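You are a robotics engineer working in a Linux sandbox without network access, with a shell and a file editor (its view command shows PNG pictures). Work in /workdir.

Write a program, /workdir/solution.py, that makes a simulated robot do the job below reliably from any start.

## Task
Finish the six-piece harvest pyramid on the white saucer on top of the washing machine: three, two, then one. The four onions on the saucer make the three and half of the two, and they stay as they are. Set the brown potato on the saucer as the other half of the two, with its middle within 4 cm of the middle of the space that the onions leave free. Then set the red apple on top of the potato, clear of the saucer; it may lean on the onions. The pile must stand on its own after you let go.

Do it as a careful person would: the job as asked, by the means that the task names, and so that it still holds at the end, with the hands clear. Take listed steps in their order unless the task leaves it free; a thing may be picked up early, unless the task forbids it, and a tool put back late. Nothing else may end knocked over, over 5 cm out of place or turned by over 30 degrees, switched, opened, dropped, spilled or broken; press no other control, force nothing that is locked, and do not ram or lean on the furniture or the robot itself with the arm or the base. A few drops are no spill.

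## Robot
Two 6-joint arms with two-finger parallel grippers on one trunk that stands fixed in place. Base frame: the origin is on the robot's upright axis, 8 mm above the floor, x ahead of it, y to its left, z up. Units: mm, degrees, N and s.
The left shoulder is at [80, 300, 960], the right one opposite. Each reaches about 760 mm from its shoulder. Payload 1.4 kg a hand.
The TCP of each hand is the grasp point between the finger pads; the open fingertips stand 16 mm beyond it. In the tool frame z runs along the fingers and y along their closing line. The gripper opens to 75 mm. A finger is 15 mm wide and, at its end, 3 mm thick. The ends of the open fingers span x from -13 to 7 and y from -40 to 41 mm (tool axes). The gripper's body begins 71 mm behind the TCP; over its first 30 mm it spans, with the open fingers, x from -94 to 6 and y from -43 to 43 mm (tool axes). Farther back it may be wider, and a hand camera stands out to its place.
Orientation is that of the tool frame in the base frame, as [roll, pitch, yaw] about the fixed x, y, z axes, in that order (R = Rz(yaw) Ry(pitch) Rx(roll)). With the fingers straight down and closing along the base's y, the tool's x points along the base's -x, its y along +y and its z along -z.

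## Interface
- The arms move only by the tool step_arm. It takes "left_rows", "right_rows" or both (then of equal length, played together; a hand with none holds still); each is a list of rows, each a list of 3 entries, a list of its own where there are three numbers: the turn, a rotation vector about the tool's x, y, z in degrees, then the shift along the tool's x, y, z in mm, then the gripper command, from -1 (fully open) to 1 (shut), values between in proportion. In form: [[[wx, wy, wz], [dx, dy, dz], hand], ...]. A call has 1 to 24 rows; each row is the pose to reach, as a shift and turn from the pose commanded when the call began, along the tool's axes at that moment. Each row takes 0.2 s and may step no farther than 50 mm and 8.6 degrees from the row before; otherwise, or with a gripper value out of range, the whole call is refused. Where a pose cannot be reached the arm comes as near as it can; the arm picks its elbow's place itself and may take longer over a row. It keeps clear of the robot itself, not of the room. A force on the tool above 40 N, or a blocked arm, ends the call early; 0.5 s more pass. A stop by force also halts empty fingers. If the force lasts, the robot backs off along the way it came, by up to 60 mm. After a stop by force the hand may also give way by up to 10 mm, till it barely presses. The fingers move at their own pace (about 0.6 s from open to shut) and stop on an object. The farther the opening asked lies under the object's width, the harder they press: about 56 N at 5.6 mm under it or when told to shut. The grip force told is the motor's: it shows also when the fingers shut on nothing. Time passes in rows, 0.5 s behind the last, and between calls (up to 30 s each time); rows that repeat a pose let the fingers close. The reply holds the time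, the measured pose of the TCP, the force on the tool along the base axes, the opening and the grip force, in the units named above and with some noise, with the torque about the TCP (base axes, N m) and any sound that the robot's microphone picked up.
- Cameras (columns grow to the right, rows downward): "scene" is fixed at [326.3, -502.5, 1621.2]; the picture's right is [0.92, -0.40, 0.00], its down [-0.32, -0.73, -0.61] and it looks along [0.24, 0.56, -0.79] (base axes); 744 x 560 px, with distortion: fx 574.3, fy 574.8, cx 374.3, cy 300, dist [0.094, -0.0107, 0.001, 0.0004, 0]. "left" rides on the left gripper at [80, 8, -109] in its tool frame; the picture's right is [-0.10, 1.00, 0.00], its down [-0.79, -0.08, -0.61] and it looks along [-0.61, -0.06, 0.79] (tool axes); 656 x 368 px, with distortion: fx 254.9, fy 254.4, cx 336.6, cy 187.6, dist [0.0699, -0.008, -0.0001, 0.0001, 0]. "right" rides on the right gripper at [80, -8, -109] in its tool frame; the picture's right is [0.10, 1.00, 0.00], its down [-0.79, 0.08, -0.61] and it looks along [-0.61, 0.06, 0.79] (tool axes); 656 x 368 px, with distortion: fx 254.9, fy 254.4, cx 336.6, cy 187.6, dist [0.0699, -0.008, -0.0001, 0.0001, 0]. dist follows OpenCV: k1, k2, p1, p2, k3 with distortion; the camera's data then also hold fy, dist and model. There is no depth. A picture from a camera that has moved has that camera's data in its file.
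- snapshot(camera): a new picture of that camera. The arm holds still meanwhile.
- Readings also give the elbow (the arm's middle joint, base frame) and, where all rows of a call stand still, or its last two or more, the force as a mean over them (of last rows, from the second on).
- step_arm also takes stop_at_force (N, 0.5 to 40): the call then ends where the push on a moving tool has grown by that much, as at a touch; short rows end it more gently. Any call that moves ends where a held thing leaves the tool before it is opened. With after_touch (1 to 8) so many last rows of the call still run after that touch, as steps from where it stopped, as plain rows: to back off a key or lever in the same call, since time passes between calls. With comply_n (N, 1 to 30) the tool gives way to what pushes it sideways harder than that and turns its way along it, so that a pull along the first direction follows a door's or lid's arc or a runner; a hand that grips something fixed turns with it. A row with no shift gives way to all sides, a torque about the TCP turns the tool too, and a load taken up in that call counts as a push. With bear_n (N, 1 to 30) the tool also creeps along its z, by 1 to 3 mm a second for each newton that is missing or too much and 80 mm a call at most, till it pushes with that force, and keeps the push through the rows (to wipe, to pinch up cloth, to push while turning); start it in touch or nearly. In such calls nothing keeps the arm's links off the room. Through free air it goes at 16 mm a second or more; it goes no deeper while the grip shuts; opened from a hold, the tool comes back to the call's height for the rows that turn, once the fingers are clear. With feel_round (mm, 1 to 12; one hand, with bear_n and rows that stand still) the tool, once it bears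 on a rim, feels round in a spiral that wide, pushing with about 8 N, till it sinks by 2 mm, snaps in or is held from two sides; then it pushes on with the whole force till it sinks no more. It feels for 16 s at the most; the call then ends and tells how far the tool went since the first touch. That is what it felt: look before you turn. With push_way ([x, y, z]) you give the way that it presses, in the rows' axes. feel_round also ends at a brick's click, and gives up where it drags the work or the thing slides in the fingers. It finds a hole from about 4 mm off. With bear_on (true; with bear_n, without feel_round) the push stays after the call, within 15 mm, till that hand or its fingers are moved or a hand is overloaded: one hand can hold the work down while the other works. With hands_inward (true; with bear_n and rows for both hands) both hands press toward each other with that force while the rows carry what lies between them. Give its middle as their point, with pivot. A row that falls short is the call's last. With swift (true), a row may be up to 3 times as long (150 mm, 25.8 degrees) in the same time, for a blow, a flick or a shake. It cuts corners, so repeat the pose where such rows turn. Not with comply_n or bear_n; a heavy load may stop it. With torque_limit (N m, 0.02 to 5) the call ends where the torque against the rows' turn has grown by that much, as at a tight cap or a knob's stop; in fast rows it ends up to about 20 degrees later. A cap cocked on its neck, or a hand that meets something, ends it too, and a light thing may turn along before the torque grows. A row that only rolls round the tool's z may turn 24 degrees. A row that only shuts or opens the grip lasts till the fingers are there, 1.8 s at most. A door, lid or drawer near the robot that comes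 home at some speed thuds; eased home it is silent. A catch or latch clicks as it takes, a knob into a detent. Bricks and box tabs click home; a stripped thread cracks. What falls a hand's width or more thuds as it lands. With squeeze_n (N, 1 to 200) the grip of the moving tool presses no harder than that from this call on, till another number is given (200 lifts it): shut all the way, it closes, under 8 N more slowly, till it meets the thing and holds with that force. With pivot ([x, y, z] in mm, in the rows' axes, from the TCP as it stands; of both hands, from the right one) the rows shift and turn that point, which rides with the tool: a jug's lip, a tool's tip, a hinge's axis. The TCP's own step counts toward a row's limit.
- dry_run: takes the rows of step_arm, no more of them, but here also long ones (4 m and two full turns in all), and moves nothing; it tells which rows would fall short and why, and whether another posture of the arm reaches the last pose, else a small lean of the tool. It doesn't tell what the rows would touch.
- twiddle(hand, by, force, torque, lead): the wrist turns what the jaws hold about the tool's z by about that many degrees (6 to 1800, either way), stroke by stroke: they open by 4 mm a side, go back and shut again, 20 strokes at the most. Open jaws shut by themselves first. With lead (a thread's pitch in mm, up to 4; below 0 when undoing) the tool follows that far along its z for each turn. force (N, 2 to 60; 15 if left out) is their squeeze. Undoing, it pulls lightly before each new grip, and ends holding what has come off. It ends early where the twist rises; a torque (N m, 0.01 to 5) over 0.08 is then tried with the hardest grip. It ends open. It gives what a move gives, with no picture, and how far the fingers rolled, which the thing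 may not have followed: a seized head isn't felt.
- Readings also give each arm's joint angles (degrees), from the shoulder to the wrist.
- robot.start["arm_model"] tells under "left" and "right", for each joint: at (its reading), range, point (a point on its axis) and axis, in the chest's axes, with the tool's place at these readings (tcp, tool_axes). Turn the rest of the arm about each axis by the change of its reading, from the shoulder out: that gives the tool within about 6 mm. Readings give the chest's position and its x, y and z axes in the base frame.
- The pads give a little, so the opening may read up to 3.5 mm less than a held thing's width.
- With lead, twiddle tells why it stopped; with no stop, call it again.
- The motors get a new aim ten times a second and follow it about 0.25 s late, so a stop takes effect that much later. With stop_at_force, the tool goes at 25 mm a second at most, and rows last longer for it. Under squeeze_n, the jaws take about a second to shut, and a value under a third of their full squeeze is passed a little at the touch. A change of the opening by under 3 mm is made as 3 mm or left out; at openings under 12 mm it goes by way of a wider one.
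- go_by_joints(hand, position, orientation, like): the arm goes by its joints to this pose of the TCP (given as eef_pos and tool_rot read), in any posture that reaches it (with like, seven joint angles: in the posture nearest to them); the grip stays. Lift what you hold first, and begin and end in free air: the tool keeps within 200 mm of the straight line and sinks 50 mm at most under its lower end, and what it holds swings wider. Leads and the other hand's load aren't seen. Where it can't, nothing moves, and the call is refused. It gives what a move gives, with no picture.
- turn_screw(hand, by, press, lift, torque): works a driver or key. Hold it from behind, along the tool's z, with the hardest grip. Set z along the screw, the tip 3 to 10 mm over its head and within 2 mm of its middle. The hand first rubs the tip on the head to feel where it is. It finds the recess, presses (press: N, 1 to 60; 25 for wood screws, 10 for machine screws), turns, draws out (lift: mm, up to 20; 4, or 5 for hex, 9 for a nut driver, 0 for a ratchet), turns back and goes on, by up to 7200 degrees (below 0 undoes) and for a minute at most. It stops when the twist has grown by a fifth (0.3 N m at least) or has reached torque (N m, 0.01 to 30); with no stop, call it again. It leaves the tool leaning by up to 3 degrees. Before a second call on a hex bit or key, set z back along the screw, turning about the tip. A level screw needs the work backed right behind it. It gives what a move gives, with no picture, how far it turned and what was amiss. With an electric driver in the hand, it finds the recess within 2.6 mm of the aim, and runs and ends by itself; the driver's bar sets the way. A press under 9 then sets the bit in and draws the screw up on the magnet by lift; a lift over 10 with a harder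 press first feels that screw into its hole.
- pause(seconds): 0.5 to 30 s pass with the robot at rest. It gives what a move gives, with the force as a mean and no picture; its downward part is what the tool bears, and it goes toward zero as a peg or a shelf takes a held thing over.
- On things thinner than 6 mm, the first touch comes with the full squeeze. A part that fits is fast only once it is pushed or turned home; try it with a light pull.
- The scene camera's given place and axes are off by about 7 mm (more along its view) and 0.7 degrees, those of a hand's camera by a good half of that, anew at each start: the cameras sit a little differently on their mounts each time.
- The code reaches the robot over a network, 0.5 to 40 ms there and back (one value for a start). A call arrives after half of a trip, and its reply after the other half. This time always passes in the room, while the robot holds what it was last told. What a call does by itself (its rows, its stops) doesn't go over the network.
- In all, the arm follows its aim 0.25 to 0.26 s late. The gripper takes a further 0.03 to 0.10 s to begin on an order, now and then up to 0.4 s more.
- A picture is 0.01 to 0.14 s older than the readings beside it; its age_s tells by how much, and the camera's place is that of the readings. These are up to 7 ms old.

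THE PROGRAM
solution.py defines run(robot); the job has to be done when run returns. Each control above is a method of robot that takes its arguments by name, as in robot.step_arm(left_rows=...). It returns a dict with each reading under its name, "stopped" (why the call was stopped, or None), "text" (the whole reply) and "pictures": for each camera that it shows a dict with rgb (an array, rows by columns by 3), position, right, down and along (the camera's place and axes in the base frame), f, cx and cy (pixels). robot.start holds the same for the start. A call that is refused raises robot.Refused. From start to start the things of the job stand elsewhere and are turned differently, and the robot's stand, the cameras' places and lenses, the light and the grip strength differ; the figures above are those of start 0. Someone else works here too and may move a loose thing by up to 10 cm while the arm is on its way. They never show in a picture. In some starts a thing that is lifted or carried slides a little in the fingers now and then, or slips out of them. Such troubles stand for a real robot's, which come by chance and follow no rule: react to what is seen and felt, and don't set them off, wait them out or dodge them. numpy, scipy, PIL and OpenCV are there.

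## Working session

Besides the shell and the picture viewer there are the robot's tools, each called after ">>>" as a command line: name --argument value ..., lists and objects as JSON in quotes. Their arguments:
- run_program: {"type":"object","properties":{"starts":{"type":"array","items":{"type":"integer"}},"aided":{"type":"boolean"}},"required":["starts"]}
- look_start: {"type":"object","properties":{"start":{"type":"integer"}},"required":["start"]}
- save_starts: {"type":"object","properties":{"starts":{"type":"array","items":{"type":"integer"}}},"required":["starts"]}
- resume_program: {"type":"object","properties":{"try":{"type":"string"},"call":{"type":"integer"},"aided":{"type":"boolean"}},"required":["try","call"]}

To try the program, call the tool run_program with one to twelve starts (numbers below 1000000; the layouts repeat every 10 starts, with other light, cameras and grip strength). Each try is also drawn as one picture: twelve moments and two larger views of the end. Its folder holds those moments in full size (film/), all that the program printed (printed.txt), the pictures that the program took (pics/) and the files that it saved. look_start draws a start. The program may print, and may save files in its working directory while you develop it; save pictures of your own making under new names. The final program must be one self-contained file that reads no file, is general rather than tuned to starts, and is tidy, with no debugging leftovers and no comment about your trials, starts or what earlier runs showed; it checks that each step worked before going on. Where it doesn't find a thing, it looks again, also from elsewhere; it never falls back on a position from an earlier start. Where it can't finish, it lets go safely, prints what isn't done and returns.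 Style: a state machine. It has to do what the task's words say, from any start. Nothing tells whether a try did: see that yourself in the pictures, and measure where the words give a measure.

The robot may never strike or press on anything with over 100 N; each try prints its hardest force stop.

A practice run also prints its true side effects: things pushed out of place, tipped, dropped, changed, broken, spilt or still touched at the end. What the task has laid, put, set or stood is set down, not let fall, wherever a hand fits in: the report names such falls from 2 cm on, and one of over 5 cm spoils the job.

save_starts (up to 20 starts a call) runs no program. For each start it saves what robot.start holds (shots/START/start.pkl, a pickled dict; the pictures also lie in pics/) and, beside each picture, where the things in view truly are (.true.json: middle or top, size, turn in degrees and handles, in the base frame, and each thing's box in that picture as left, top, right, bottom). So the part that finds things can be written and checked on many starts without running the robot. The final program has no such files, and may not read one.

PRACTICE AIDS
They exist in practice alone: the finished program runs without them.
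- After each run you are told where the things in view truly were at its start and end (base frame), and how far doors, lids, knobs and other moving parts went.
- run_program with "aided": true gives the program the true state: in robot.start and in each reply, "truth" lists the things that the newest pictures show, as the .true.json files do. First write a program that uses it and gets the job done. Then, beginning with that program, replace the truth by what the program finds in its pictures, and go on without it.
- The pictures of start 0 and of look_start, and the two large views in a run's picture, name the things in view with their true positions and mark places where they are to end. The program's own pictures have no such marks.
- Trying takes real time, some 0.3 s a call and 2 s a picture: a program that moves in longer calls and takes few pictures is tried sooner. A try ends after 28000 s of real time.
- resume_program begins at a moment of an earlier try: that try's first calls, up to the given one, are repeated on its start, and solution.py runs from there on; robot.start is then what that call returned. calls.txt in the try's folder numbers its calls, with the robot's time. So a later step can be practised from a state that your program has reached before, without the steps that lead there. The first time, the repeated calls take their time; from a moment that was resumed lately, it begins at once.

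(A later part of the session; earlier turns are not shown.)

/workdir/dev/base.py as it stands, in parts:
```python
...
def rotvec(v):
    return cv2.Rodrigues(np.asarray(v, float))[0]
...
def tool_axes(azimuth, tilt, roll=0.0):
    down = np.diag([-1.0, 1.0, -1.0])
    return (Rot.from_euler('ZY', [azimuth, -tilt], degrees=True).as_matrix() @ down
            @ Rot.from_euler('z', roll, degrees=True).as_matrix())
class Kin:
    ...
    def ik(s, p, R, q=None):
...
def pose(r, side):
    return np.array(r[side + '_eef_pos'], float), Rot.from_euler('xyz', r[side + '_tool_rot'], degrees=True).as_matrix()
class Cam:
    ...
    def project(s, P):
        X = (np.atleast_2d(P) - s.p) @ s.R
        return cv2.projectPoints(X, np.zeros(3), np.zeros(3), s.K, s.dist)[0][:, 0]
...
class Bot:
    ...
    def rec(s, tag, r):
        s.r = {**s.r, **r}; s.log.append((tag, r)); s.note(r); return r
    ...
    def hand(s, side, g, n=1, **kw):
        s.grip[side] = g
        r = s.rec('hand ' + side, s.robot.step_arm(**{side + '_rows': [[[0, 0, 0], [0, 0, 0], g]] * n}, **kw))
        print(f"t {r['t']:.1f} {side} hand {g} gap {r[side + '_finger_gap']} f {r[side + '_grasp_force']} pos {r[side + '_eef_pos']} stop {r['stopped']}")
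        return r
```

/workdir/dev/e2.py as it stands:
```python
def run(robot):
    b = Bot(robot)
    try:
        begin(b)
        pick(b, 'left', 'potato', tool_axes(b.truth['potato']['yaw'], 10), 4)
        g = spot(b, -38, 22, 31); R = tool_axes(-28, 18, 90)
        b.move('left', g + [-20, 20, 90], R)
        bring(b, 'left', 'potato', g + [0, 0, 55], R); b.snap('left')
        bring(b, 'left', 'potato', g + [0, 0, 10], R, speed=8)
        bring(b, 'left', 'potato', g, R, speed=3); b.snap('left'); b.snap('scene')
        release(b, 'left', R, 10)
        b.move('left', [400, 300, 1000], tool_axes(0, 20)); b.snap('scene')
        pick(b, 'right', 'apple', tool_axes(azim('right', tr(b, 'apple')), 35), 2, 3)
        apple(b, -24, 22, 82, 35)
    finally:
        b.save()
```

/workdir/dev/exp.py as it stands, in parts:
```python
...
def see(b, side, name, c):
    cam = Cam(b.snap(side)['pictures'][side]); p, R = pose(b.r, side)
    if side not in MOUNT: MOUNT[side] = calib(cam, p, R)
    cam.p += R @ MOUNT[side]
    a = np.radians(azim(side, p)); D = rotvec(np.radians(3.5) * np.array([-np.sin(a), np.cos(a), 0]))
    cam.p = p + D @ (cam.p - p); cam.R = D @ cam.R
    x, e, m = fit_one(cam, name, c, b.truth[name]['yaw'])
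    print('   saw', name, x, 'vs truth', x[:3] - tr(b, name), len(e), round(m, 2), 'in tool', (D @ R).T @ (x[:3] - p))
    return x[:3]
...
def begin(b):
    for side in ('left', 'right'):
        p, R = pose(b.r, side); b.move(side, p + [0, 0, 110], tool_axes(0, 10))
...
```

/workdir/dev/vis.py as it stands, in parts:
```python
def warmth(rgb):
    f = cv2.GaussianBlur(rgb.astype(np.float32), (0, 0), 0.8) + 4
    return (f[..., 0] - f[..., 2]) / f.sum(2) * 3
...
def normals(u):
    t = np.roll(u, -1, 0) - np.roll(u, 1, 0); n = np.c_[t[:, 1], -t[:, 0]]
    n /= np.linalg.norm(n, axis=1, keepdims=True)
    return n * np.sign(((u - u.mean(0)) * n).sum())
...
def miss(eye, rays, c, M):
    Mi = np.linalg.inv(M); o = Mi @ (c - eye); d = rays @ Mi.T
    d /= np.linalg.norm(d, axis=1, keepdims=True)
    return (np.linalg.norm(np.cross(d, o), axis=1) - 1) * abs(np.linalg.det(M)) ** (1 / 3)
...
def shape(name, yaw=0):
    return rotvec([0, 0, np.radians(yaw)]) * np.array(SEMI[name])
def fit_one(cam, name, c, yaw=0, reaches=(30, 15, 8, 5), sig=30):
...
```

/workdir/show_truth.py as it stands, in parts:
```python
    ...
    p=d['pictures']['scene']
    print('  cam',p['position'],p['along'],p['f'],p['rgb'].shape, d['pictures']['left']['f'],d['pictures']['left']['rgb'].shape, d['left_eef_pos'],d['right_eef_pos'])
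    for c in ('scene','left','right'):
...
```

View /workdir/runs/003_start3/pics/006_left.png

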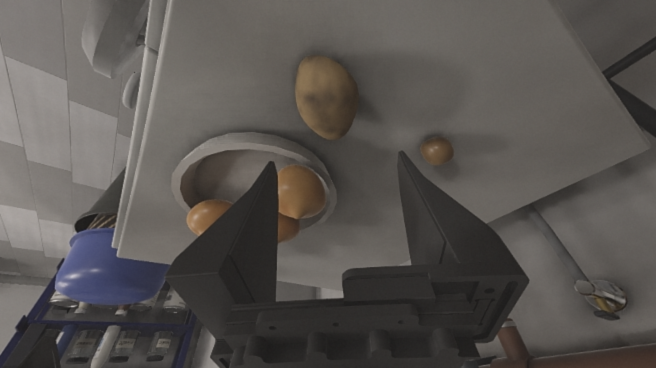

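```bash
cd /workdir; python3 -c "
import sys; sys.path.insert(0,'dev')
from base import *
exec(open('dev/vis.py').read())
np.set_printoptions(precision=2,suppress=True,linewidth=200)
im=cv2.imread('runs/003_start3/pics/006_left.png')[...,::-1]
print(warmth(im)[125,270:400:4]); print(im[125,270:400:12].tolist())"
```

```text
[0.09 0.09 0.1  0.09 0.1  0.11 0.09 0.09 0.09 0.21 0.42 0.45 0.43 0.42 0.41 0.41 0.42 0.42 0.39 0.37 0.26 0.1  0.1  0.1  0.09 0.1  0.1  0.09 0.1  0.1  0.1  0.1  0.09]
[[91, 87, 83], [89, 86, 82], [84, 80, 76], [80, 72, 65], [92, 77, 58], [77, 64, 49], [66, 56, 44], [84, 81, 76], [85, 81, 77], [86, 82, 78], [92, 88, 83]]
```

```bash
cd /workdir; cat > dev/col.py <<'E'
import sys; sys.path.insert(0,'dev')
from base import *
import json,collections
np.set_printoptions(precision=2,suppress=True,linewidth=200)
st=collections.defaultdict(list); ims=[]
for s in range(20):
    r=pickle.load(open(f'shots/{s}/start.pkl','rb')); c=Cam(r['pictures']['scene'])
    f=cv2.GaussianBlur(c.rgb.astype(np.float32),(0,0),.8)+3
    T=json.load(open(f'shots/{s}/pics/000_scene.true.json'))['things']
    g=np.array(np.meshgrid(np.arange(450,800,12),np.arange(-250,250,12),[850])).reshape(3,-1).T
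    u=c.project(g.astype(float)).astype(int); u=u[(u[:,0]>=0)&(u[:,0]<744)&(u[:,1]>=0)&(u[:,1]<560)]
    P=f[u[:,1],u[:,0]]; g=np.median(P/P.mean(1,keepdims=True),0); st['white'].append(g)
    f/=g; W=(f[...,0]-f[...,2])/f.mean(2); H=(f[...,1]-f[...,2])/np.maximum(f[...,0]-f[...,2],1)
    if s in(1,2,6,8,13,11): ims.append(np.uint8(np.clip(W*400,0,255))[100:,200:])
    for t in T:
        if t['name'] in('apple','potato','onion','walnut'):
            l,tp,rr,b=t['box']; w=(rr-l)//5; sl=np.s_[tp+w:b-w,l+w:rr-w]; m=W[sl]>.15
            if m.sum()>30: st[t['name']].append(np.r_[np.percentile(W[sl][m],[10,50,90]),np.percentile(H[sl][m],[10,25,50,90])])
for k,v in st.items(): print(k,np.min(v,0),np.max(v,0))
cv2.imwrite('pics/a.png',np.vstack([np.hstack(ims[:3]),np.hstack(ims[3:])]))
E
python3 dev/col.py
```

```text
white [0.98 0.99 0.92] [1.07 1.02 1.02]
potato [0.21 0.27 0.32 0.41 0.44 0.49 0.55] [0.34 0.37 0.39 0.56 0.57 0.59 0.61]
apple [ 0.28  0.38  0.49 -0.01  0.06  0.15  0.37] [0.48 0.62 0.7  0.27 0.36 0.48 0.64]
onion [0.34 0.4  0.45 0.29 0.32 0.36 0.42] [0.5  0.6  0.65 0.5  0.52 0.53 0.55]
walnut [0.22 0.31 0.37 0.42 0.45 0.48 0.51] [0.32 0.39 0.42 0.5  0.5  0.52 0.54]
```

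View /workdir/pics/a.png

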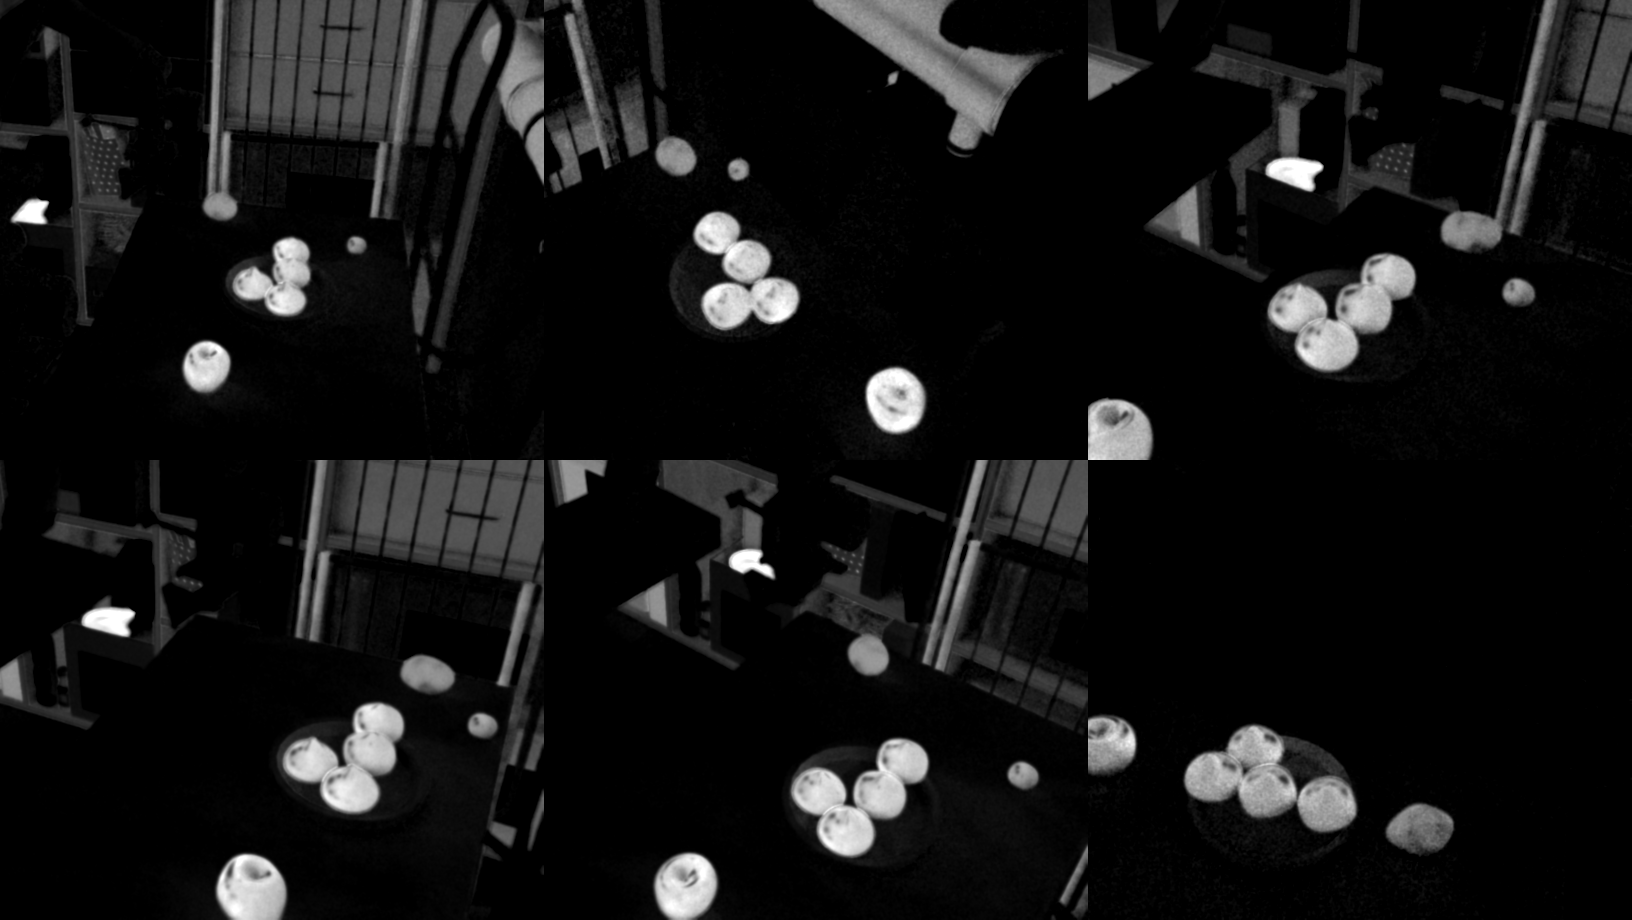

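```bash
cd /workdir; mkdir -p src; cat > dev/vis2.py <<'E'
from collections import namedtuple
Kind = namedtuple('Kind', 'name semi parts')
POTATO = Kind('potato', np.array([36.0, 26.0, 23.0]), np.zeros((1, 3)))
APPLE = Kind('apple', np.array([33.5, 33.5, 32.5]), np.zeros((1, 3)))
ONIONS = Kind('onions', np.array([29.0, 29.0, 24.0]), np.array([[17, 61, 51], [22, 0.5, 51], [18, -61, 51], [-33.5, -34.5, 51]]))
def unit(v): return v / np.linalg.norm(v, axis=-1, keepdims=True)
def about_z(deg): return rotvec([0, 0, np.radians(deg)])
class Body(namedtuple('Body', 'kind at axes')):
    @property
    def middles(self): return self.at + self.kind.parts @ self.axes.T
    @property
    def matrix(self): return self.axes * self.kind.semi
    @property
    def yaw(self): return np.degrees(np.arctan2(self.axes[1, 0], self.axes[0, 0]))
class View:
    def __init__(self, cam):
        self.eye, self.axes, self.K, self.dist = cam.p, cam.R, cam.K, cam.dist
        rgb = cv2.GaussianBlur(cam.rgb.astype(np.float32), (0, 0), 0.8) + 3
        tints = (rgb / rgb.mean(2, keepdims=True))[::4, ::4].reshape(-1, 3)
        white = np.median(tints, 0)
        for _ in range(3): white = np.median(tints[np.abs(tints - white).max(1) < 0.05], 0)
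        rgb /= white
        self.warm = (rgb[..., 0] - rgb[..., 2]) / rgb.mean(2)
        self.hue = (rgb[..., 1] - rgb[..., 2]) / np.maximum(rgb[..., 0] - rgb[..., 2], 1)
        self.open = np.ones(self.warm.shape, np.float32)
    def project(self, points):
        x = (points - self.eye) @ self.axes
        xy = np.clip(x[..., :2] / np.maximum(x[..., 2:], 1), -2, 2)
        r2 = (xy ** 2).sum(-1, keepdims=True)
        return xy * (1 + r2 * (self.dist[0] + r2 * self.dist[1])) * np.diag(self.K)[:2] + self.K[:2, 2]
    def rays(self, px):
        xy = cv2.undistortPoints(px.reshape(-1, 1, 2), self.K, self.dist)[:, 0]
        return unit(np.c_[xy, np.ones(len(xy))] @ self.axes.T)
    def outline(self, middles, matrix, n=48, scale=1.0):
        e = (self.eye - middles) @ np.linalg.inv(matrix).T
        d = np.linalg.norm(e, axis=-1, keepdims=True); e = e / d
        a = unit(np.cross(e, [0.3, 0.2, 0.93])); b = np.cross(e, a)
        t = np.linspace(0, 2 * np.pi, n, endpoint=False)[:, None]
        ring = a[..., None, :] * np.cos(t) + b[..., None, :] * np.sin(t)
        ring = (e / d)[..., None, :] + scale * np.sqrt(np.maximum(1 - d ** -2.0, 1e-4))[..., None] * ring
        return self.project(middles[..., None, :] + ring @ matrix.T)
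    def free(self, others):
        mask = self.open.copy()
        for o in others:
            for line in self.outline(o.middles, o.matrix, scale=1.1): cv2.fillPoly(mask, [np.int32(line.round())], 0)
        return mask
    def search(self, kind, places, turns, others=()):
        free = self.free(others); fruit = np.clip((self.warm - 0.1) / 0.14, 0, 1) * 2 - 1
        inner = fruit * free; best = (-np.inf, None)
        outer = -fruit * free + 0.5 * (1 - free)
        places = places[pixels(inner, self.project(places + kind.parts.mean(0) * [0, 0, 1])) > (-0.5 if len(kind.parts) == 1 else -2)]
        if not len(places): return best
        for axes in turns:
            mid = places[:, None] + kind.parts @ axes.T; M = axes * kind.semi
            keep = np.flatnonzero(pixels(inner, self.project(mid)).min(1) > -0.5)
            if not len(keep): continue
            mid = mid[keep]
            score = sum(pixels(im, self.outline(mid, M, 12, k)).mean((1, 2)) for im, k in ((inner, .45), (inner, .85), (outer, 1.2))) / 3
            if score.max() > best[0]: best = (score.max(), Body(kind, places[keep[score.argmax()]], axes))
        return best
    def edges(self, body, free, reach):
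        found = []; total = 0
        lines = self.outline(body.middles, body.matrix)
        fruit = np.minimum(self.warm, 0.4)
        for i, line in enumerate(lines):
            size = np.linalg.norm(line - line.mean(0), axis=1).mean()
            n = normals(line); r = max(2, round(reach * size))
            s = np.arange(-r - 2.5, r + 2.6, 0.5); k = 5
            px = line[:, None] + n[:, None] * s[None, :, None]
            cs = np.cumsum(pixels(fruit, px), 1)
            drop = (2 * cs[:, k:-k] - cs[:, :-2 * k] - cs[:, 2 * k:]) / k
            j = drop.argmax(1); e = line + n * (s[k:-k][j] + 0.25)[:, None]
            ok = (drop.max(1) > 0.12) & (j > 0) & (j < drop.shape[1] - 1) & (pixels(free, e + 2 * n) > .99) & (pixels(free, line) > .99)
            total += len(line)
            if ok.any(): found.append((i, self.rays(e[ok]), e[ok]))
        return found
    def fit(self, body, others=(), shift=(30, 30, 30), turn=(1, 1, 30)):
        free = self.free(others); x = np.zeros(6); sig = np.r_[shift, turn]
        def moved(x): return Body(body.kind, body.at + x[:3], rotvec(np.radians(x[3:])) @ body.axes)
        for reach in (0.35, 0.25, 0.15):
            found = self.edges(moved(x), free, reach)
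            if sum(len(f[1]) for f in found) < 8: return body, 0.0
            def errors(x):
                b = moved(x); mid = b.middles
                return np.concatenate([miss(self.eye, r, mid[i], b.matrix) for i, r, _ in found] + [x / sig * 2])
            res = least_squares(errors, x, loss='soft_l1', f_scale=1.5); x = res.x
        self.last = found
        return moved(x), (np.abs(res.fun[:-6]) < 3).sum() / (48 * len(body.kind.parts))
def pixels(image, px):
    h, w = image.shape
    x, y = px[..., 0], px[..., 1]
    from scipy.ndimage import map_coordinates
    return map_coordinates(image, [y, x], order=1, cval=0.0)
def lattice(middle, half, step):
    axes = [np.arange(-(h // step), h // step + 1) * step for h in half]
    return np.array(np.meshgrid(*axes), float).reshape(3, -1).T + middle
E
cat > dev/a6.py <<'E'
import sys; sys.path.insert(0,'dev')
from base import *
import json
exec(open('dev/vis.py').read()); exec(open('dev/vis2.py').read())
np.set_printoptions(precision=0,suppress=True,linewidth=200)
for s in range(20):
    t0=time.time()
    r=pickle.load(open(f'shots/{s}/start.pkl','rb')); v=View(Cam(r['pictures']['scene']))
    T={t['name']:t for t in json.load(open(f'shots/{s}/pics/000_scene.true.json'))['things']}
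    sc,b=v.search(ONIONS,lattice([620,0,850],(300,450,0),8),[about_z(a) for a in range(0,360,10)])
    pile,q=v.fit(b); out=f"{s} pile {sc:.2f} {q:.2f} {pile.at-T['pot saucer']['centre']+[0,0,14]} {pile.yaw-T['pot saucer']['yaw']:.0f}"
    for k in (POTATO,APPLE):
        if k.name not in T: continue
        sc,b=v.search(k,lattice(np.r_[T[k.name]['centre'][:2],pile.at[2]+k.semi[2]],(100,100,0),4),[about_z(a) for a in range(0,180,30)],[pile])
        b,q=v.fit(b,[pile],(30,30,5)); out+=f" | {k.name} {sc:.2f} {q:.2f} {b.at-T[k.name]['centre']}"+(f" {(b.yaw-T[k.name]['yaw']+90)%180-90:.0f}" if k is POTATO else '')
    print(out,round(time.time()-t0,1))
E
python3 dev/a6.py
python3 - <<'E'
s=open('/workdir/dev/exp.py').read()
s=s.replace("""    x, e, m = fit_one(cam, name, c, b.truth[name]['yaw'])
""","""    v = View(cam); k = POTATO if name == 'potato' else APPLE
    sc, bd = v.search(k, lattice(c, (24, 24, 24), 4), [about_z(b.truth[name]['yaw'])])
    bd, m = v.fit(bd); x = np.r_[bd.at, bd.yaw]; e = []
""")
open('/workdir/dev/exp.py','w').write(s)
E
cat dev/base.py dev/vis.py dev/vis2.py dev/exp.py dev/e2.py > solution.py
```

```text
0 pile 0.67 0.73 [-22. -15.  37.] -1 | potato 1.00 1.00 [-16. -18.  37.] 3 | apple 1.00 1.00 [-15.   3.  22.] 0.5
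1 pile 0.67 0.64 [  7. -51.  22.] -2 | potato 0.94 0.79 [ 10. -55.  23.] -2 | apple 1.00 1.00 [  5. -34.  20.] 0.6
2 pile 0.65 0.81 [-13. -17.  31.] -1 | potato 1.00 0.96 [-16. -21.  31.] -11 | apple 1.00 1.00 [-15.  -6.  32.] 1.1
3 pile 0.68 0.77 [ 14. -18.  15.] 0 | potato 0.89 0.77 [ 2. -6. -4.] -19 | apple 0.70 0.60 [ 6. -6. 10.] 3.2
4 pile 0.68 0.69 [ 13. -21.  20.] 0 | potato 0.99 0.88 [ 10. -25.  20.] 8 | apple 0.78 0.65 [ 7. -6. 14.] 1.2
5 pile 0.72 0.68 [-18.  16.  17.] 0 | potato 0.52 0.23 [ 5. -2. 16.] -45 | apple 1.00 1.00 [-4. -4.  8.] 0.5
6 pile 0.69 0.68 [  9. -16.  20.] -1 | potato 0.89 0.69 [  6. -19.  20.] 14 | apple 0.83 0.65 [ 8. -7. 21.] 2.4
7 pile 0.64 0.66 [ 1. 24. 33.] 1 | potato 0.96 0.85 [-4. 13. 32.] 3 | apple 1.00 0.96 [ 2. 19. 34.] 0.5
8 pile 0.69 0.70 [ 10. -23.  11.] -0 | potato 0.99 0.83 [  5. -25.  10.] 7 | apple 0.94 0.77 [ 5. -7.  5.] 1.2
9 pile 0.73 0.72 [ 4.  2. 10.] -1 | potato 0.89 0.79 [-13.  -4.  -9.] -6 | apple 1.00 1.00 [ 8.  5. 20.] 2.4
10 pile 0.72 0.79 [ 4.  9. 17.] -1 | potato 0.96 1.00 [-26.  -6. -28.] -7 | apple 1.00 1.00 [ 3. 10. 20.] 0.8
11 pile 0.69 0.76 [-3. -7. 14.] -0 | potato 0.96 0.85 [ -5. -10.  13.] -17 | apple 0.94 0.85 [-12.  11.  -3.] 1.4
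12 pile 0.71 0.71 [-8. 27. 27.] 1 | potato 0.95 0.90 [-8. 12. 25.] 8 | apple 1.00 1.00 [-7. 24. 26.] 0.4
13 pile 0.74 0.67 [ 2. 10.  9.] -2 | potato 0.86 0.83 [-22.   5. -16.] -2 | apple 1.00 0.71 [-6.  6. 10.] 2.6
14 pile 0.66 0.76 [-3. 23. 14.] -0 | potato 0.97 1.00 [-11.  -4. -27.] -6 | apple 1.00 1.00 [-5. 14.  1.] 0.6
15 pile 0.71 0.73 [-28.  21.  31.] -1 | potato 0.83 0.65 [-26.  10.  31.] -16 | apple 1.00 0.96 [-22.  18.  27.] 0.4
16 pile 0.63 0.60 [14. 13. 10.] -1 | potato 1.00 1.00 [-10. -11. -26.] -8 | apple 1.00 0.96 [14. 11. 11.] 1.4
17 pile 0.66 0.52 [16. 15. 12.] 1 | potato 0.99 0.94 [9. 2. 4.] 12 | apple 1.00 0.81 [20. 33. 28.] 1.5
18 pile 0.72 0.72 [-7. 21. 27.] 1 | potato 0.96 1.00 [9. 0. 0.] 9 | apple 1.00 1.00 [-3. 18. 25.] 0.4
19 pile 0.71 0.72 [21. 13. 10.] -1 | potato 0.95 0.96 [ -5.   5. -16.] -3 | apple 1.00 1.00 [26. 18. 22.] 2.4
```

>>> run_program --starts '[3]' --aided true

```text
start 3: the program ran to its end; ended at 68 s after 60 calls; force stops 0; side effects: onion on the floor; onion was pushed out of place; onion was pushed out of place; picture: runs/004_start3/film.png
truly, at the start (base frame, mm): potato middle [513.0, 184.0, 881.0], turned -48.0 degrees; pot saucer middle [527.0, 32.0, 872.0], turned 3.0 degrees; apple middle [542.0, -165.0, 889.0], turned 4.0 degrees; washing machine power button middle [401.0, -236.0, 811.0], slid to -0.0 (shut 0.0, open 3.0); washing machine start button middle [401.0, -236.0, 765.0], slid to -0.0 (shut 0.0, open 3.0); detergent drawer middle [438.0, 212.0, 776.0], slid to 0.0 (shut 0.0, open 140.0); onion middle [542.0, 94.0, 913.0], turned 3.0 degrees; walnut middle [648.0, 204.0, 873.0], turned 3.0 degrees; washing machine programme dial middle [375.0, 18.0, 786.0], turned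 to -0.0 degrees (shut 0.0, open 240.0); onion middle [549.0, 33.0, 913.0], turned 3.0 degrees; onion middle [549.0, -28.0, 913.0], turned 3.0 degrees; onion middle [495.0, -4.0, 913.0], turned 3.0 degrees
truly, at the end (base frame, mm): potato middle [444.0, 79.0, 910.0], turned -54.0 degrees; pot saucer middle [508.0, 48.0, 872.0], turned 5.0 degrees; apple middle [541.0, 75.0, 917.0], turned -96.0 degrees; onion middle [629.0, 306.0, 885.0], turned 29.0 degrees; walnut middle [648.0, 204.0, 873.0], turned 3.0 degrees; onion middle [534.0, -15.0, 913.0], turned 3.0 degrees; onion middle [576.0, 27.0, 913.0], turned 10.0 degrees
truly, parts that move: washing machine power button slides from 0 (shut) to 3 (open) mm: -0 at the start, -0 to -0 on the way, -0 at the end; washing machine start button slides from 0 (shut) to 3 (open) mm: -0 at the start, -0 to -0 on the way, -0 at the end; detergent drawer slides from 0 (shut) to 140 (open) mm: 0 at the start, 0 to 0 on the way, 0 at the end; washing machine programme dial turns from 0 (shut) to 240 (open) degrees: -0 at the start, -0 to -0 on the way, -0 at the end
-0.4  0.9  0. ] F [-4.1, -0.9, -0.3] gap 75.0 stop None
t 44.5 right to [ 536. -168.  893.] err [0.5 0.5 2.8] rot [-0.1 -0.1  0.1] F [-4.6, -2.2, 0.1] gap 75.0 stop None
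t 45.5 right to [ 536. -168.  893.] err [3.5 1.  2.3] rot [ 0.2 -0.8  0.2] F [-3.9, -0.4, -0.3] gap 75.0 stop None
   saw apple [ 540.  -165.4  889.3    4. ] vs truth [-2.  -0.4  0.3] 0 1.0 in tool [2.6 1.  5.5]
t 47.0 right hand 1 gap 65.1 f 16.8 pos [539.1, -165.2, 895.1] stop None
   saw apple [ 540.6 -165.8  889.2    3. ] vs truth [-1.4  0.2  0.2] 0 1.0 in tool [ 2.  -1.   5.7]
t 48.8 right to [ 531. -168.  955.] err [ -5.6  -1.6 -21.4] rot [-0.6  2.8 -0. ] F [0.3, -0.6, -2.9] gap 65.1 stop None
   saw apple [ 525.2 -169.9  928.3    3. ] vs truth [-2.8  0.1  1.3] 0 1.0 in tool [ 2.8 -0.8  4.7]
   TRUE apple [   0.9 -218.9   69. ] yaw 3.0 tilt 4
t 51.0 right to [465.  53. 985.] err [-0.4 -3.5 15. ] rot [ 0.  -1.3 -0.3] F [-3.7, -3.1, -3.0] gap 65.1 stop None
t 51.9 right to [476.  60. 979.] err [-0.5  0.3 -3.8] rot [-0.4  0.1  0.1] F [-0.1, 0.4, -1.2] gap 65.1 stop None
   TRUE apple [-29.5  18.6 107. ] yaw 29.0 tilt 2
t 52.8 right to [477.  61. 980.] err [1.2 1.4 3.1] rot [ 0.1 -0.3  0. ] F [-6.8, -5.4, -4.8] gap 65.1 stop None
   TRUE apple [-27.3  20.5 116. ] yaw 29.0 tilt 1
t 55.3 right to [481.  64. 957.] err [ 8.3  6.9 14.2] rot [ 2.2 -2.3  0.1] F [-1.0, -1.4, 1.1] gap 64.8 stop None
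   TRUE apple [-14.6  28.4 105. ] yaw 28.0 tilt 5
t 56.8 right to [480.  64. 956.] err [ 7.6  7.7 14.3] rot [ 2.5 -2.6  0.2] F [0.5, 0.0, 4.0] gap 64.8 stop None
   TRUE apple [-15.6  28.5 105. ] yaw 28.0 tilt 5
t 59.3 right to [480.  64. 948.] err [ 7.2  6.4 21.9] rot [ 3.1 -3.3  0.1] F [1.3, 0.8, 7.2] gap 64.8 stop None
   TRUE apple [-15.7  27.5 105. ] yaw 28.0 tilt 4
t 61.8 right to [480.  64. 947.] err [ 8.1  6.9 21.5] rot [ 2.9 -3.1  0.1] F [-2.3, -2.1, 8.4] gap 64.8 stop None
   TRUE apple [-13.6  28.3 104. ] yaw 28.0 tilt 5
t 62.6 right hand -1 gap 74.7 f 0.1 pos [477.3, 62.3, 948.4] stop None
   TRUE potato [-42.3  43.9  51. ] yaw -50.0 tilt 0 apple [20.2 24.3 61. ] yaw -49.0 tilt 62
t 64.9 right to [451.  40. 998.] err [-13.5 -10.5 -48.3] rot [-7.2  7.8  0.2] F [2.3, 1.5, -1.3] gap 74.7 stop None
   TRUE potato [-51.   36.6  54. ] yaw -53.0 tilt 28 apple [35.1 23.  59. ] yaw -96.0 tilt 90
t 67.7 right to [ 400 -300 1000] err [ 2.4 -3.   9.1] rot [-0.2 -1.  -0.3] F [2.1, 0.0, 0.4] gap 74.7 stop None
   TRUE potato [-61.1  36.5  52. ] yaw -54.0 tilt 48 apple [35.2 24.  59. ] yaw -96.0 tilt 90
```

```bash
cd /workdir; head -48 runs/004_start3/printed.txt | cut -c1-140
```

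```text
t 1.6 left to [ 394.  297. 1002.] err [ 0.2  0.4 -3.3] rot [-0.1  0.8 -0.1] F [-1.6, 0.5, -1.8] gap 75.0 stop None
t 3.1 right to [ 396. -302.  994.] err [ 1.   0.8 -5.2] rot [-0.1  0.8 -0. ] F [-0.8, -0.1, -2.9] gap 75.0 stop None
t 5.2 left to [503. 196. 978.] err [-0.7  2.2  6.6] rot [ 0.3 -1.3  0.5] F [-7.7, 2.0, -4.3] gap 75.0 stop None
t 6.1 left to [503. 196. 978.] err [-0.4 -0.2  0.8] rot [-0.2 -0.6 -0. ] F [2.9, 0.2, 1.5] gap 75.0 stop None
calib [ 5.   0.5 -8. ] 0.67911553
   saw potato [496.6 185.7 876.  -40.1] vs truth [-16.4   1.7  -5. ] 0 1.0 in tool [ 10.2  -7.5 102.2]
t 7.6 left to [492. 191. 915.] err [-2.  -2.1 -6.6] rot [ 0.2  1.7 -0.4] F [7.0, -1.1, 1.1] gap 75.0 stop None
t 8.5 left to [492. 191. 915.] err [ 0.2 -0.2  0.8] rot [-0.1 -0.1  0. ] F [6.9, -2.0, 1.3] gap 75.0 stop None
   saw potato [512.2 187.8 872.  -35.1] vs truth [-0.8  3.8 -9. ] 0 0.98 in tool [-10.   14.4  45.4]
t 9.5 left to [508. 192. 906.] err [-1.6 -0.8  8.3] rot [-0.2 -1.   0. ] F [-6.6, 0.8, -2.3] gap 75.0 stop None
t 11.0 left to [512. 188. 876.] err [3.7 0.4 3.2] rot [-0.1 -0.6 -0. ] F [-0.8, -1.0, 1.3] gap 75.0 stop None
t 11.9 left to [512. 188. 876.] err [ 1.5  0.3 -0.9] rot [-0.   0.  -0.1] F [-2.5, 0.7, 1.3] gap 75.0 stop None
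   saw potato [517.9 187.3 876.6 -29.1] vs truth [ 4.9  3.3 -4.4] 0 0.6 in tool [-4.2  2.5 -1.2]
t 14.3 left hand 1 gap 51.8 f 15.9 pos [511.8, 188.1, 874.7] stop None
   saw potato [516.5 184.4 873.8 -21. ] vs truth [ 5.5  2.4 -7.2] 0 0.48 in tool [-5.8  1.   1.5]
t 16.1 left to [510. 190. 935.] err [-2.7 -1.  -7.6] rot [ 0.2  1.  -0.1] F [-4.9, 1.5, -2.8] gap 51.8 stop None
   saw potato [509.4 189.1 936.5 -31.9] vs truth [0.4 6.1 4.5] 0 0.46 in tool [-2.3  1.1 -9.3]
   TRUE potato [-10.1 151.7  74. ] yaw -48.0 tilt 1
t 19.1 left to [468.  72. 979.] err [ 1.8  1.9 -9.1] rot [0.6 1.5 0.5] F [4.5, -1.9, 1.8] gap 51.8 stop None
t 20.3 left to [496.  61. 937.] err [-3.  -0.8  9.4] rot [-0.5 -0.7 -0.2] F [-1.7, 0.1, -1.6] gap 51.8 stop None
   TRUE potato [-43.   19.3  96. ] yaw -114.0 tilt 25
t 21.2 left to [498.  63. 936.] err [ 0.3  1.5 -1.2] rot [ 0.3  0.1 -0.1] F [-1.6, 0.1, -0.9] gap 51.8 stop None
   TRUE potato [-37.8  24.   85. ] yaw -114.0 tilt 25
t 23.4 left to [498.  63. 891.] err [ 5.9 -1.4 15.4] rot [-0.3 -1.6  0.1] F [4.7, -4.4, 6.1] gap 51.8 stop None
   TRUE potato [-33.   20.8  57. ] yaw -114.0 tilt 25
t 24.7 left to [498.  62. 890.] err [ 5.5 -1.2 15.7] rot [-0.5 -2.4  0.1] F [0.0, -1.7, 9.0] gap 51.8 stop None
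   TRUE potato [-32.9  21.8  57. ] yaw -114.0 tilt 26
t 27.2 left to [497.  61. 880.] err [ 6.1 -0.3 25. ] rot [-0.4 -3.1  0.1] F [-7.2, 3.4, 14.8] gap 51.8 stop None
   TRUE potato [-32.9  21.8  57. ] yaw -113.0 tilt 27
t 29.7 left to [497.  62. 879.] err [ 6.8 -1.6 25.4] rot [-0.2 -3.3  0.1] F [-7.5, 3.1, 21.6] gap 51.8 stop None
   TRUE potato [-32.9  21.8  57. ] yaw -113.0 tilt 28
t 30.5 left hand -0.6479999999999999 gap 61.4 f 0.0 pos [509.0, 57.5, 906.5] stop None
   TRUE potato [-23.   19.2  51. ] yaw -117.0 tilt 0 apple [  -0.2 -195.3   31. ] yaw 4.0 tilt 0
t 32.8 left to [493.  66. 964.] err [  6.   -6.3 -56.3] rot [-0.7  3.8 -1.2] F [-0.5, -0.1, 2.5] gap 61.4 stop None
   TRUE potato [-22.7  19.9  51. ] yaw -113.0 tilt 0 apple [  -7.4 -199.6   31. ] yaw 4.0 tilt 0
t 37.0 left to [ 400  300 1000] err [-12.6   3.5  -5.9] rot [2.2 7.5 0.1] F [1.6, 0.1, -1.9] gap 61.7 stop None
t 38.8 right to [ 492. -179.  971.] err [ 0.  -0.4 10.2] rot [ 0.6 -1.1 -0.3] F [-0.2, -0.1, 1.8] gap 75.0 stop None
t 39.7 right to [ 492. -179.  971.] err [ 0.1 -0.7  2.3] rot [ 0.  -0.4 -0. ] F [0.3, -0.2, 1.8] gap 75.0 stop None
calib [ 3.2  4.  -6.8] 0.658229
   saw apple [ 531.6 -168.9  890.3    4. ] vs truth [-10.4  -3.9   1.3] 0 1.0 in tool [ 9.2 -0.2 91.7]
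t 41.1 right to [ 509. -175.  923.] err [ 0.8 -0.3  0.4] rot [-0.1 -0.   0.2] F [-0.3, -0.6, 2.2] gap 75.0 stop None
t 42.0 right to [ 509. -175.  923.] err [-1.1 -0.3 -2.4] rot [-0.3  0.2  0.1] F [0.4, 0.1, 2.3] gap 75.0 stop None
   saw apple [ 537.1 -167.3  888.3    4. ] vs truth [-4.9 -2.3 -0.7] 0 1.0 in tool [-8.7  0.1 43.1]
t 43.0 right to [ 518. -173.  917.] err [-5.1 -2.2 -4.6] rot [-0.4  0.9  0. ] F [-4.1, -0.9, -0.3] gap 75.0 stop None
t 44.5 right to [ 536. -168.  893.] err [0.5 0.5 2.8] rot [-0.1 -0.1  0.1] F [-4.6, -2.2, 0.1] gap 75.0 stop None
t 45.5 right to [ 536. -168.  893.] err [3.5 1.  2.3] rot [ 0.2 -0.8  0.2] F [-3.9, -0.4, -0.3] gap 75.0 stop None
   saw apple [ 540.  -165.4  889.3    4. ] vs truth [-2.  -0.4  0.3] 0 1.0 in tool [2.6 1.  5.5]
t 47.0 right hand 1 gap 65.1 f 16.8 pos [539.1, -165.2, 895.1] stop None
```

View /workdir/runs/004_start3/film.png

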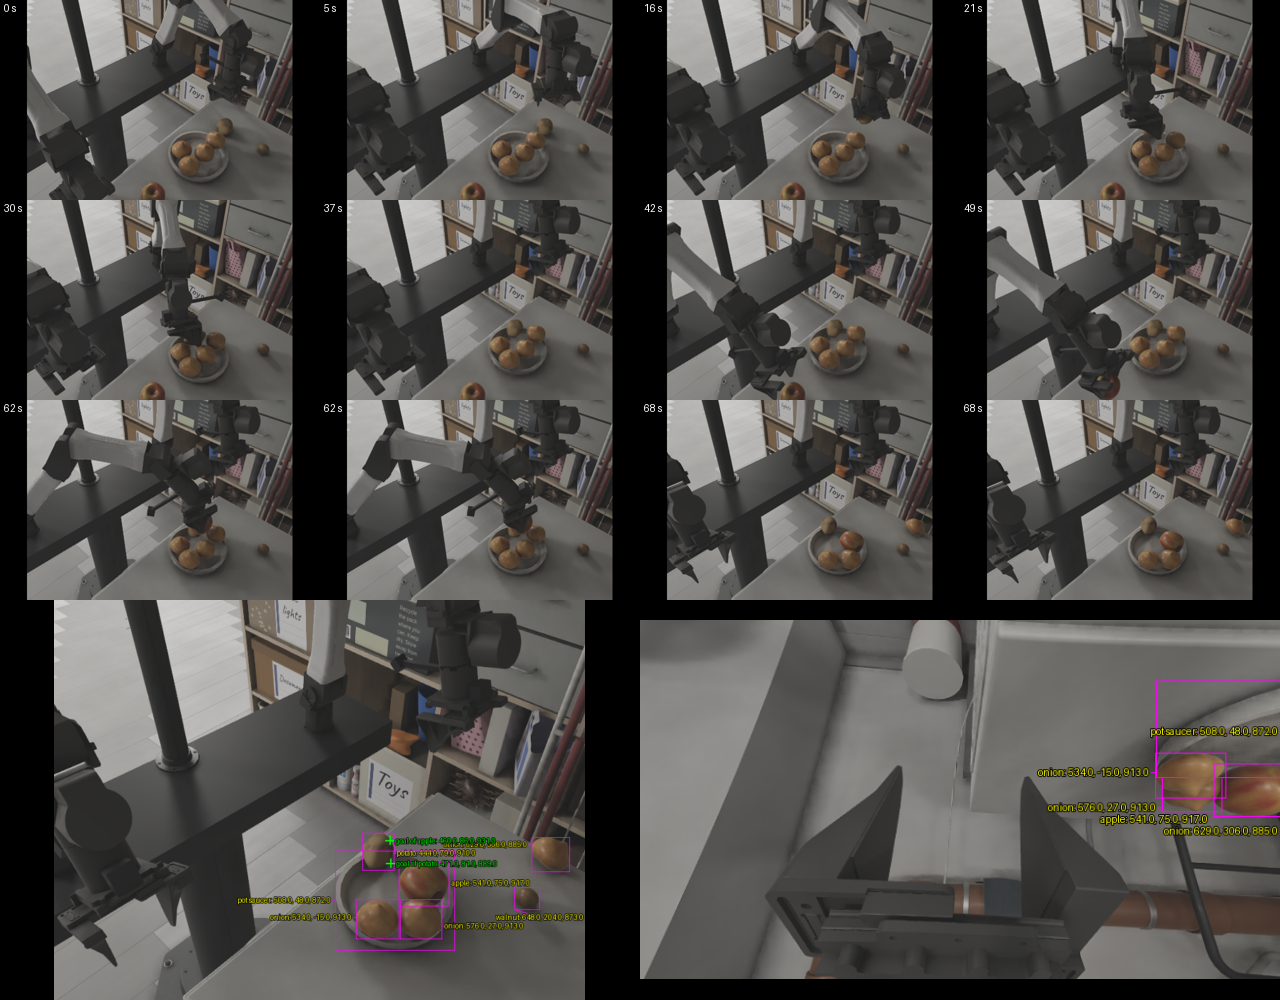

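```bash
cd /workdir
cat > dev/e3.py <<'E'
def run(robot):
    b = Bot(robot); out = []
    side = 'right'
    try:
        begin(b)
        for P, Rc in (([560, -150, 1000], tool_axes(17, 45)), ([690, -150, 990], tool_axes(13, 62))):
            P = np.array(P, float)
            r = b.rec('go', robot.go_by_joints(hand=side, position=P.tolist(), orientation=Rot.from_matrix(Rc).as_euler('xyz', degrees=True).tolist()))
            out.append(('go', P.copy(), Rc, r))
            def step(tag, ds):
                nonlocal P
                r = robot.step_arm(right_rows=[[[0, 0, 0], (Rc.T @ d).tolist(), -1] for d in np.array(ds, float)])
                P = P + ds[-1]; out.append((tag, P.copy(), Rc, r))
            for i in range(2): step('hold', [[0, 0, 0]])
            out.append(('pause', P.copy(), Rc, robot.pause(seconds=3)))
            for d, n in (([0, 0, -2], 12), ([0, 0, 2], 12), ([0, 0, -.5], 12), ([2, 0, 0], 6), ([-2, 0, 0], 6), ([0, 2, 0], 8), ([0, -2, 0], 8)):
                for i in range(n): step(str(d), [d])
            for sg in (1, -1):
                step('big', [[0, 0, sg * 20]])
                step('dither', [[0, a * (-1) ** i, a * (-1) ** i] for i, a in enumerate(np.linspace(10, 0, 14))])
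    finally:
        pickle.dump((robot.start, out), open('id.pkl', 'wb'))
E
cat dev/base.py dev/vis.py dev/vis2.py dev/exp.py dev/e3.py > solution.py
cat > dev/a7.py <<'E'
import sys; sys.path.insert(0,'dev')
from base import *
import matplotlib; matplotlib.use('Agg'); import matplotlib.pyplot as plt
st,out=pickle.load(open(sys.argv[1]+'/id.pkl','rb')); K=Kin(st,'right')
Q=np.array([np.array(r['right_joint angles'])[K.keep] for *_,r in out]); QC=np.array([K.ik(p,R,q)[0] for (_,p,R,_),q in zip(out,Q)])
QM=np.array([K.ik(*pose(r,'right'),q)[0] for (*_,r),q in zip(out,Q)])
P=np.array([r['right_eef_pos'] for *_,r in out]); PC=np.array([o[1] for o in out]); n=len(out)//2
f,ax=plt.subplots(4,4,figsize=(18,11))
for h in range(2):
    sl=slice(h*n,h*n+n); a=ax[2*h:2*h+2].ravel()
    for i in range(3): a[i].plot(PC[sl,i]); a[i].plot(P[sl,i],'.-'); a[i].set_title('xyz'[i])
    for i in range(5): a[3+i].plot(QC[sl,i]); a[3+i].plot(Q[sl,i],'.-'); a[3+i].plot(QM[sl,i]); a[3+i].set_title(f'q{i+1}')
plt.tight_layout(); plt.savefig('pics/a.png',dpi=90)
E
python3 -c "import matplotlib; print(matplotlib.__version__)"
```

```text
Traceback (most recent call last):
  File "<string>", line 1, in <module>
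    import matplotlib; print(matplotlib.__version__)
    ^^^^^^^^^^^^^^^^^
ModuleNotFoundError: No module named 'matplotlib'
```

>>> run_program --starts '[5]' --aided true

```text
start 5: the program ran to its end; ended at 122 s after 146 calls; force stops 0; side effects: none; picture: runs/005_start5/film.png
truly, at the start (base frame, mm): potato middle [651.0, 202.0, 874.0], turned 179.0 degrees; pot saucer middle [655.0, -25.0, 865.0], turned 2.0 degrees; apple middle [631.0, -276.0, 882.0], turned 29.0 degrees; washing machine power button middle [421.0, -291.0, 804.0], slid to -0.0 (shut 0.0, open 3.0); washing machine start button middle [421.0, -291.0, 758.0], slid to -0.0 (shut 0.0, open 3.0); detergent drawer middle [471.0, 155.0, 769.0], slid to 0.0 (shut 0.0, open 140.0); washing machine programme dial middle [402.0, -37.0, 779.0], turned to -0.0 degrees (shut 0.0, open 240.0); onion middle [622.0, -60.0, 906.0], turned 2.0 degrees; onion middle [674.0, -85.0, 906.0], turned 2.0 degrees; onion middle [671.0, 36.0, 906.0], turned 2.0 degrees; onion middle [677.0, -24.0, 906.0], turned 2.0 degrees; walnut middle [780.0, 143.0, 867.0], turned 2.0 degrees
truly, at the end (base frame, mm): potato middle [651.0, 202.0, 874.0], turned 179.0 degrees; pot saucer middle [655.0, -25.0, 865.0], turned 2.0 degrees; apple middle [631.0, -276.0, 882.0], turned 29.0 degrees; onion middle [674.0, -85.0, 906.0], turned 2.0 degrees; onion middle [622.0, -60.0, 906.0], turned 2.0 degrees; onion middle [677.0, -24.0, 906.0], turned 2.0 degrees; onion middle [671.0, 36.0, 906.0], turned 2.0 degrees; detergent drawer middle [471.0, 155.0, 769.0], slid to 0.0 (shut 0.0, open 140.0); walnut middle [780.0, 143.0, 867.0], turned 2.0 degrees; washing machine power button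 middle [421.0, -291.0, 804.0], slid to -0.0 (shut 0.0, open 3.0); washing machine start button middle [421.0, -291.0, 758.0], slid to -0.0 (shut 0.0, open 3.0)
truly, parts that move: washing machine power button slides from 0 (shut) to 3 (open) mm: -0 at the start, -0 to -0 on the way, -0 at the end; washing machine start button slides from 0 (shut) to 3 (open) mm: -0 at the start, -0 to -0 on the way, -0 at the end; detergent drawer slides from 0 (shut) to 140 (open) mm: 0 at the start, 0 to 0 on the way, 0 at the end; washing machine programme dial turns from 0 (shut) to 240 (open) degrees: -0 at the start, -0 to -0 on the way, -0 at the end
t 1.6 left to [398. 301. 995.] err [ 0.7  0.2 -3.5] rot [-0.1  0.6 -0.1] F [-1.9, 1.4, -2.6] gap 75.1 stop None
t 3.1 right to [ 399. -304.  994.] err [ 1.1 -0.7 -6.7] rot [-0.2  0.8 -0.1] F [2.9, 1.2, 0.2] gap 75.1 stop None
```

```bash
cd /workdir; python3 dev/a7.py $(ls -d runs/* | tail -1)
```

```text
Traceback (most recent call last):
  File "/workdir/dev/a7.py", line 3, in <module>
    import matplotlib; matplotlib.use('Agg'); import matplotlib.pyplot as plt
    ^^^^^^^^^^^^^^^^^
ModuleNotFoundError: No module named 'matplotlib'
```

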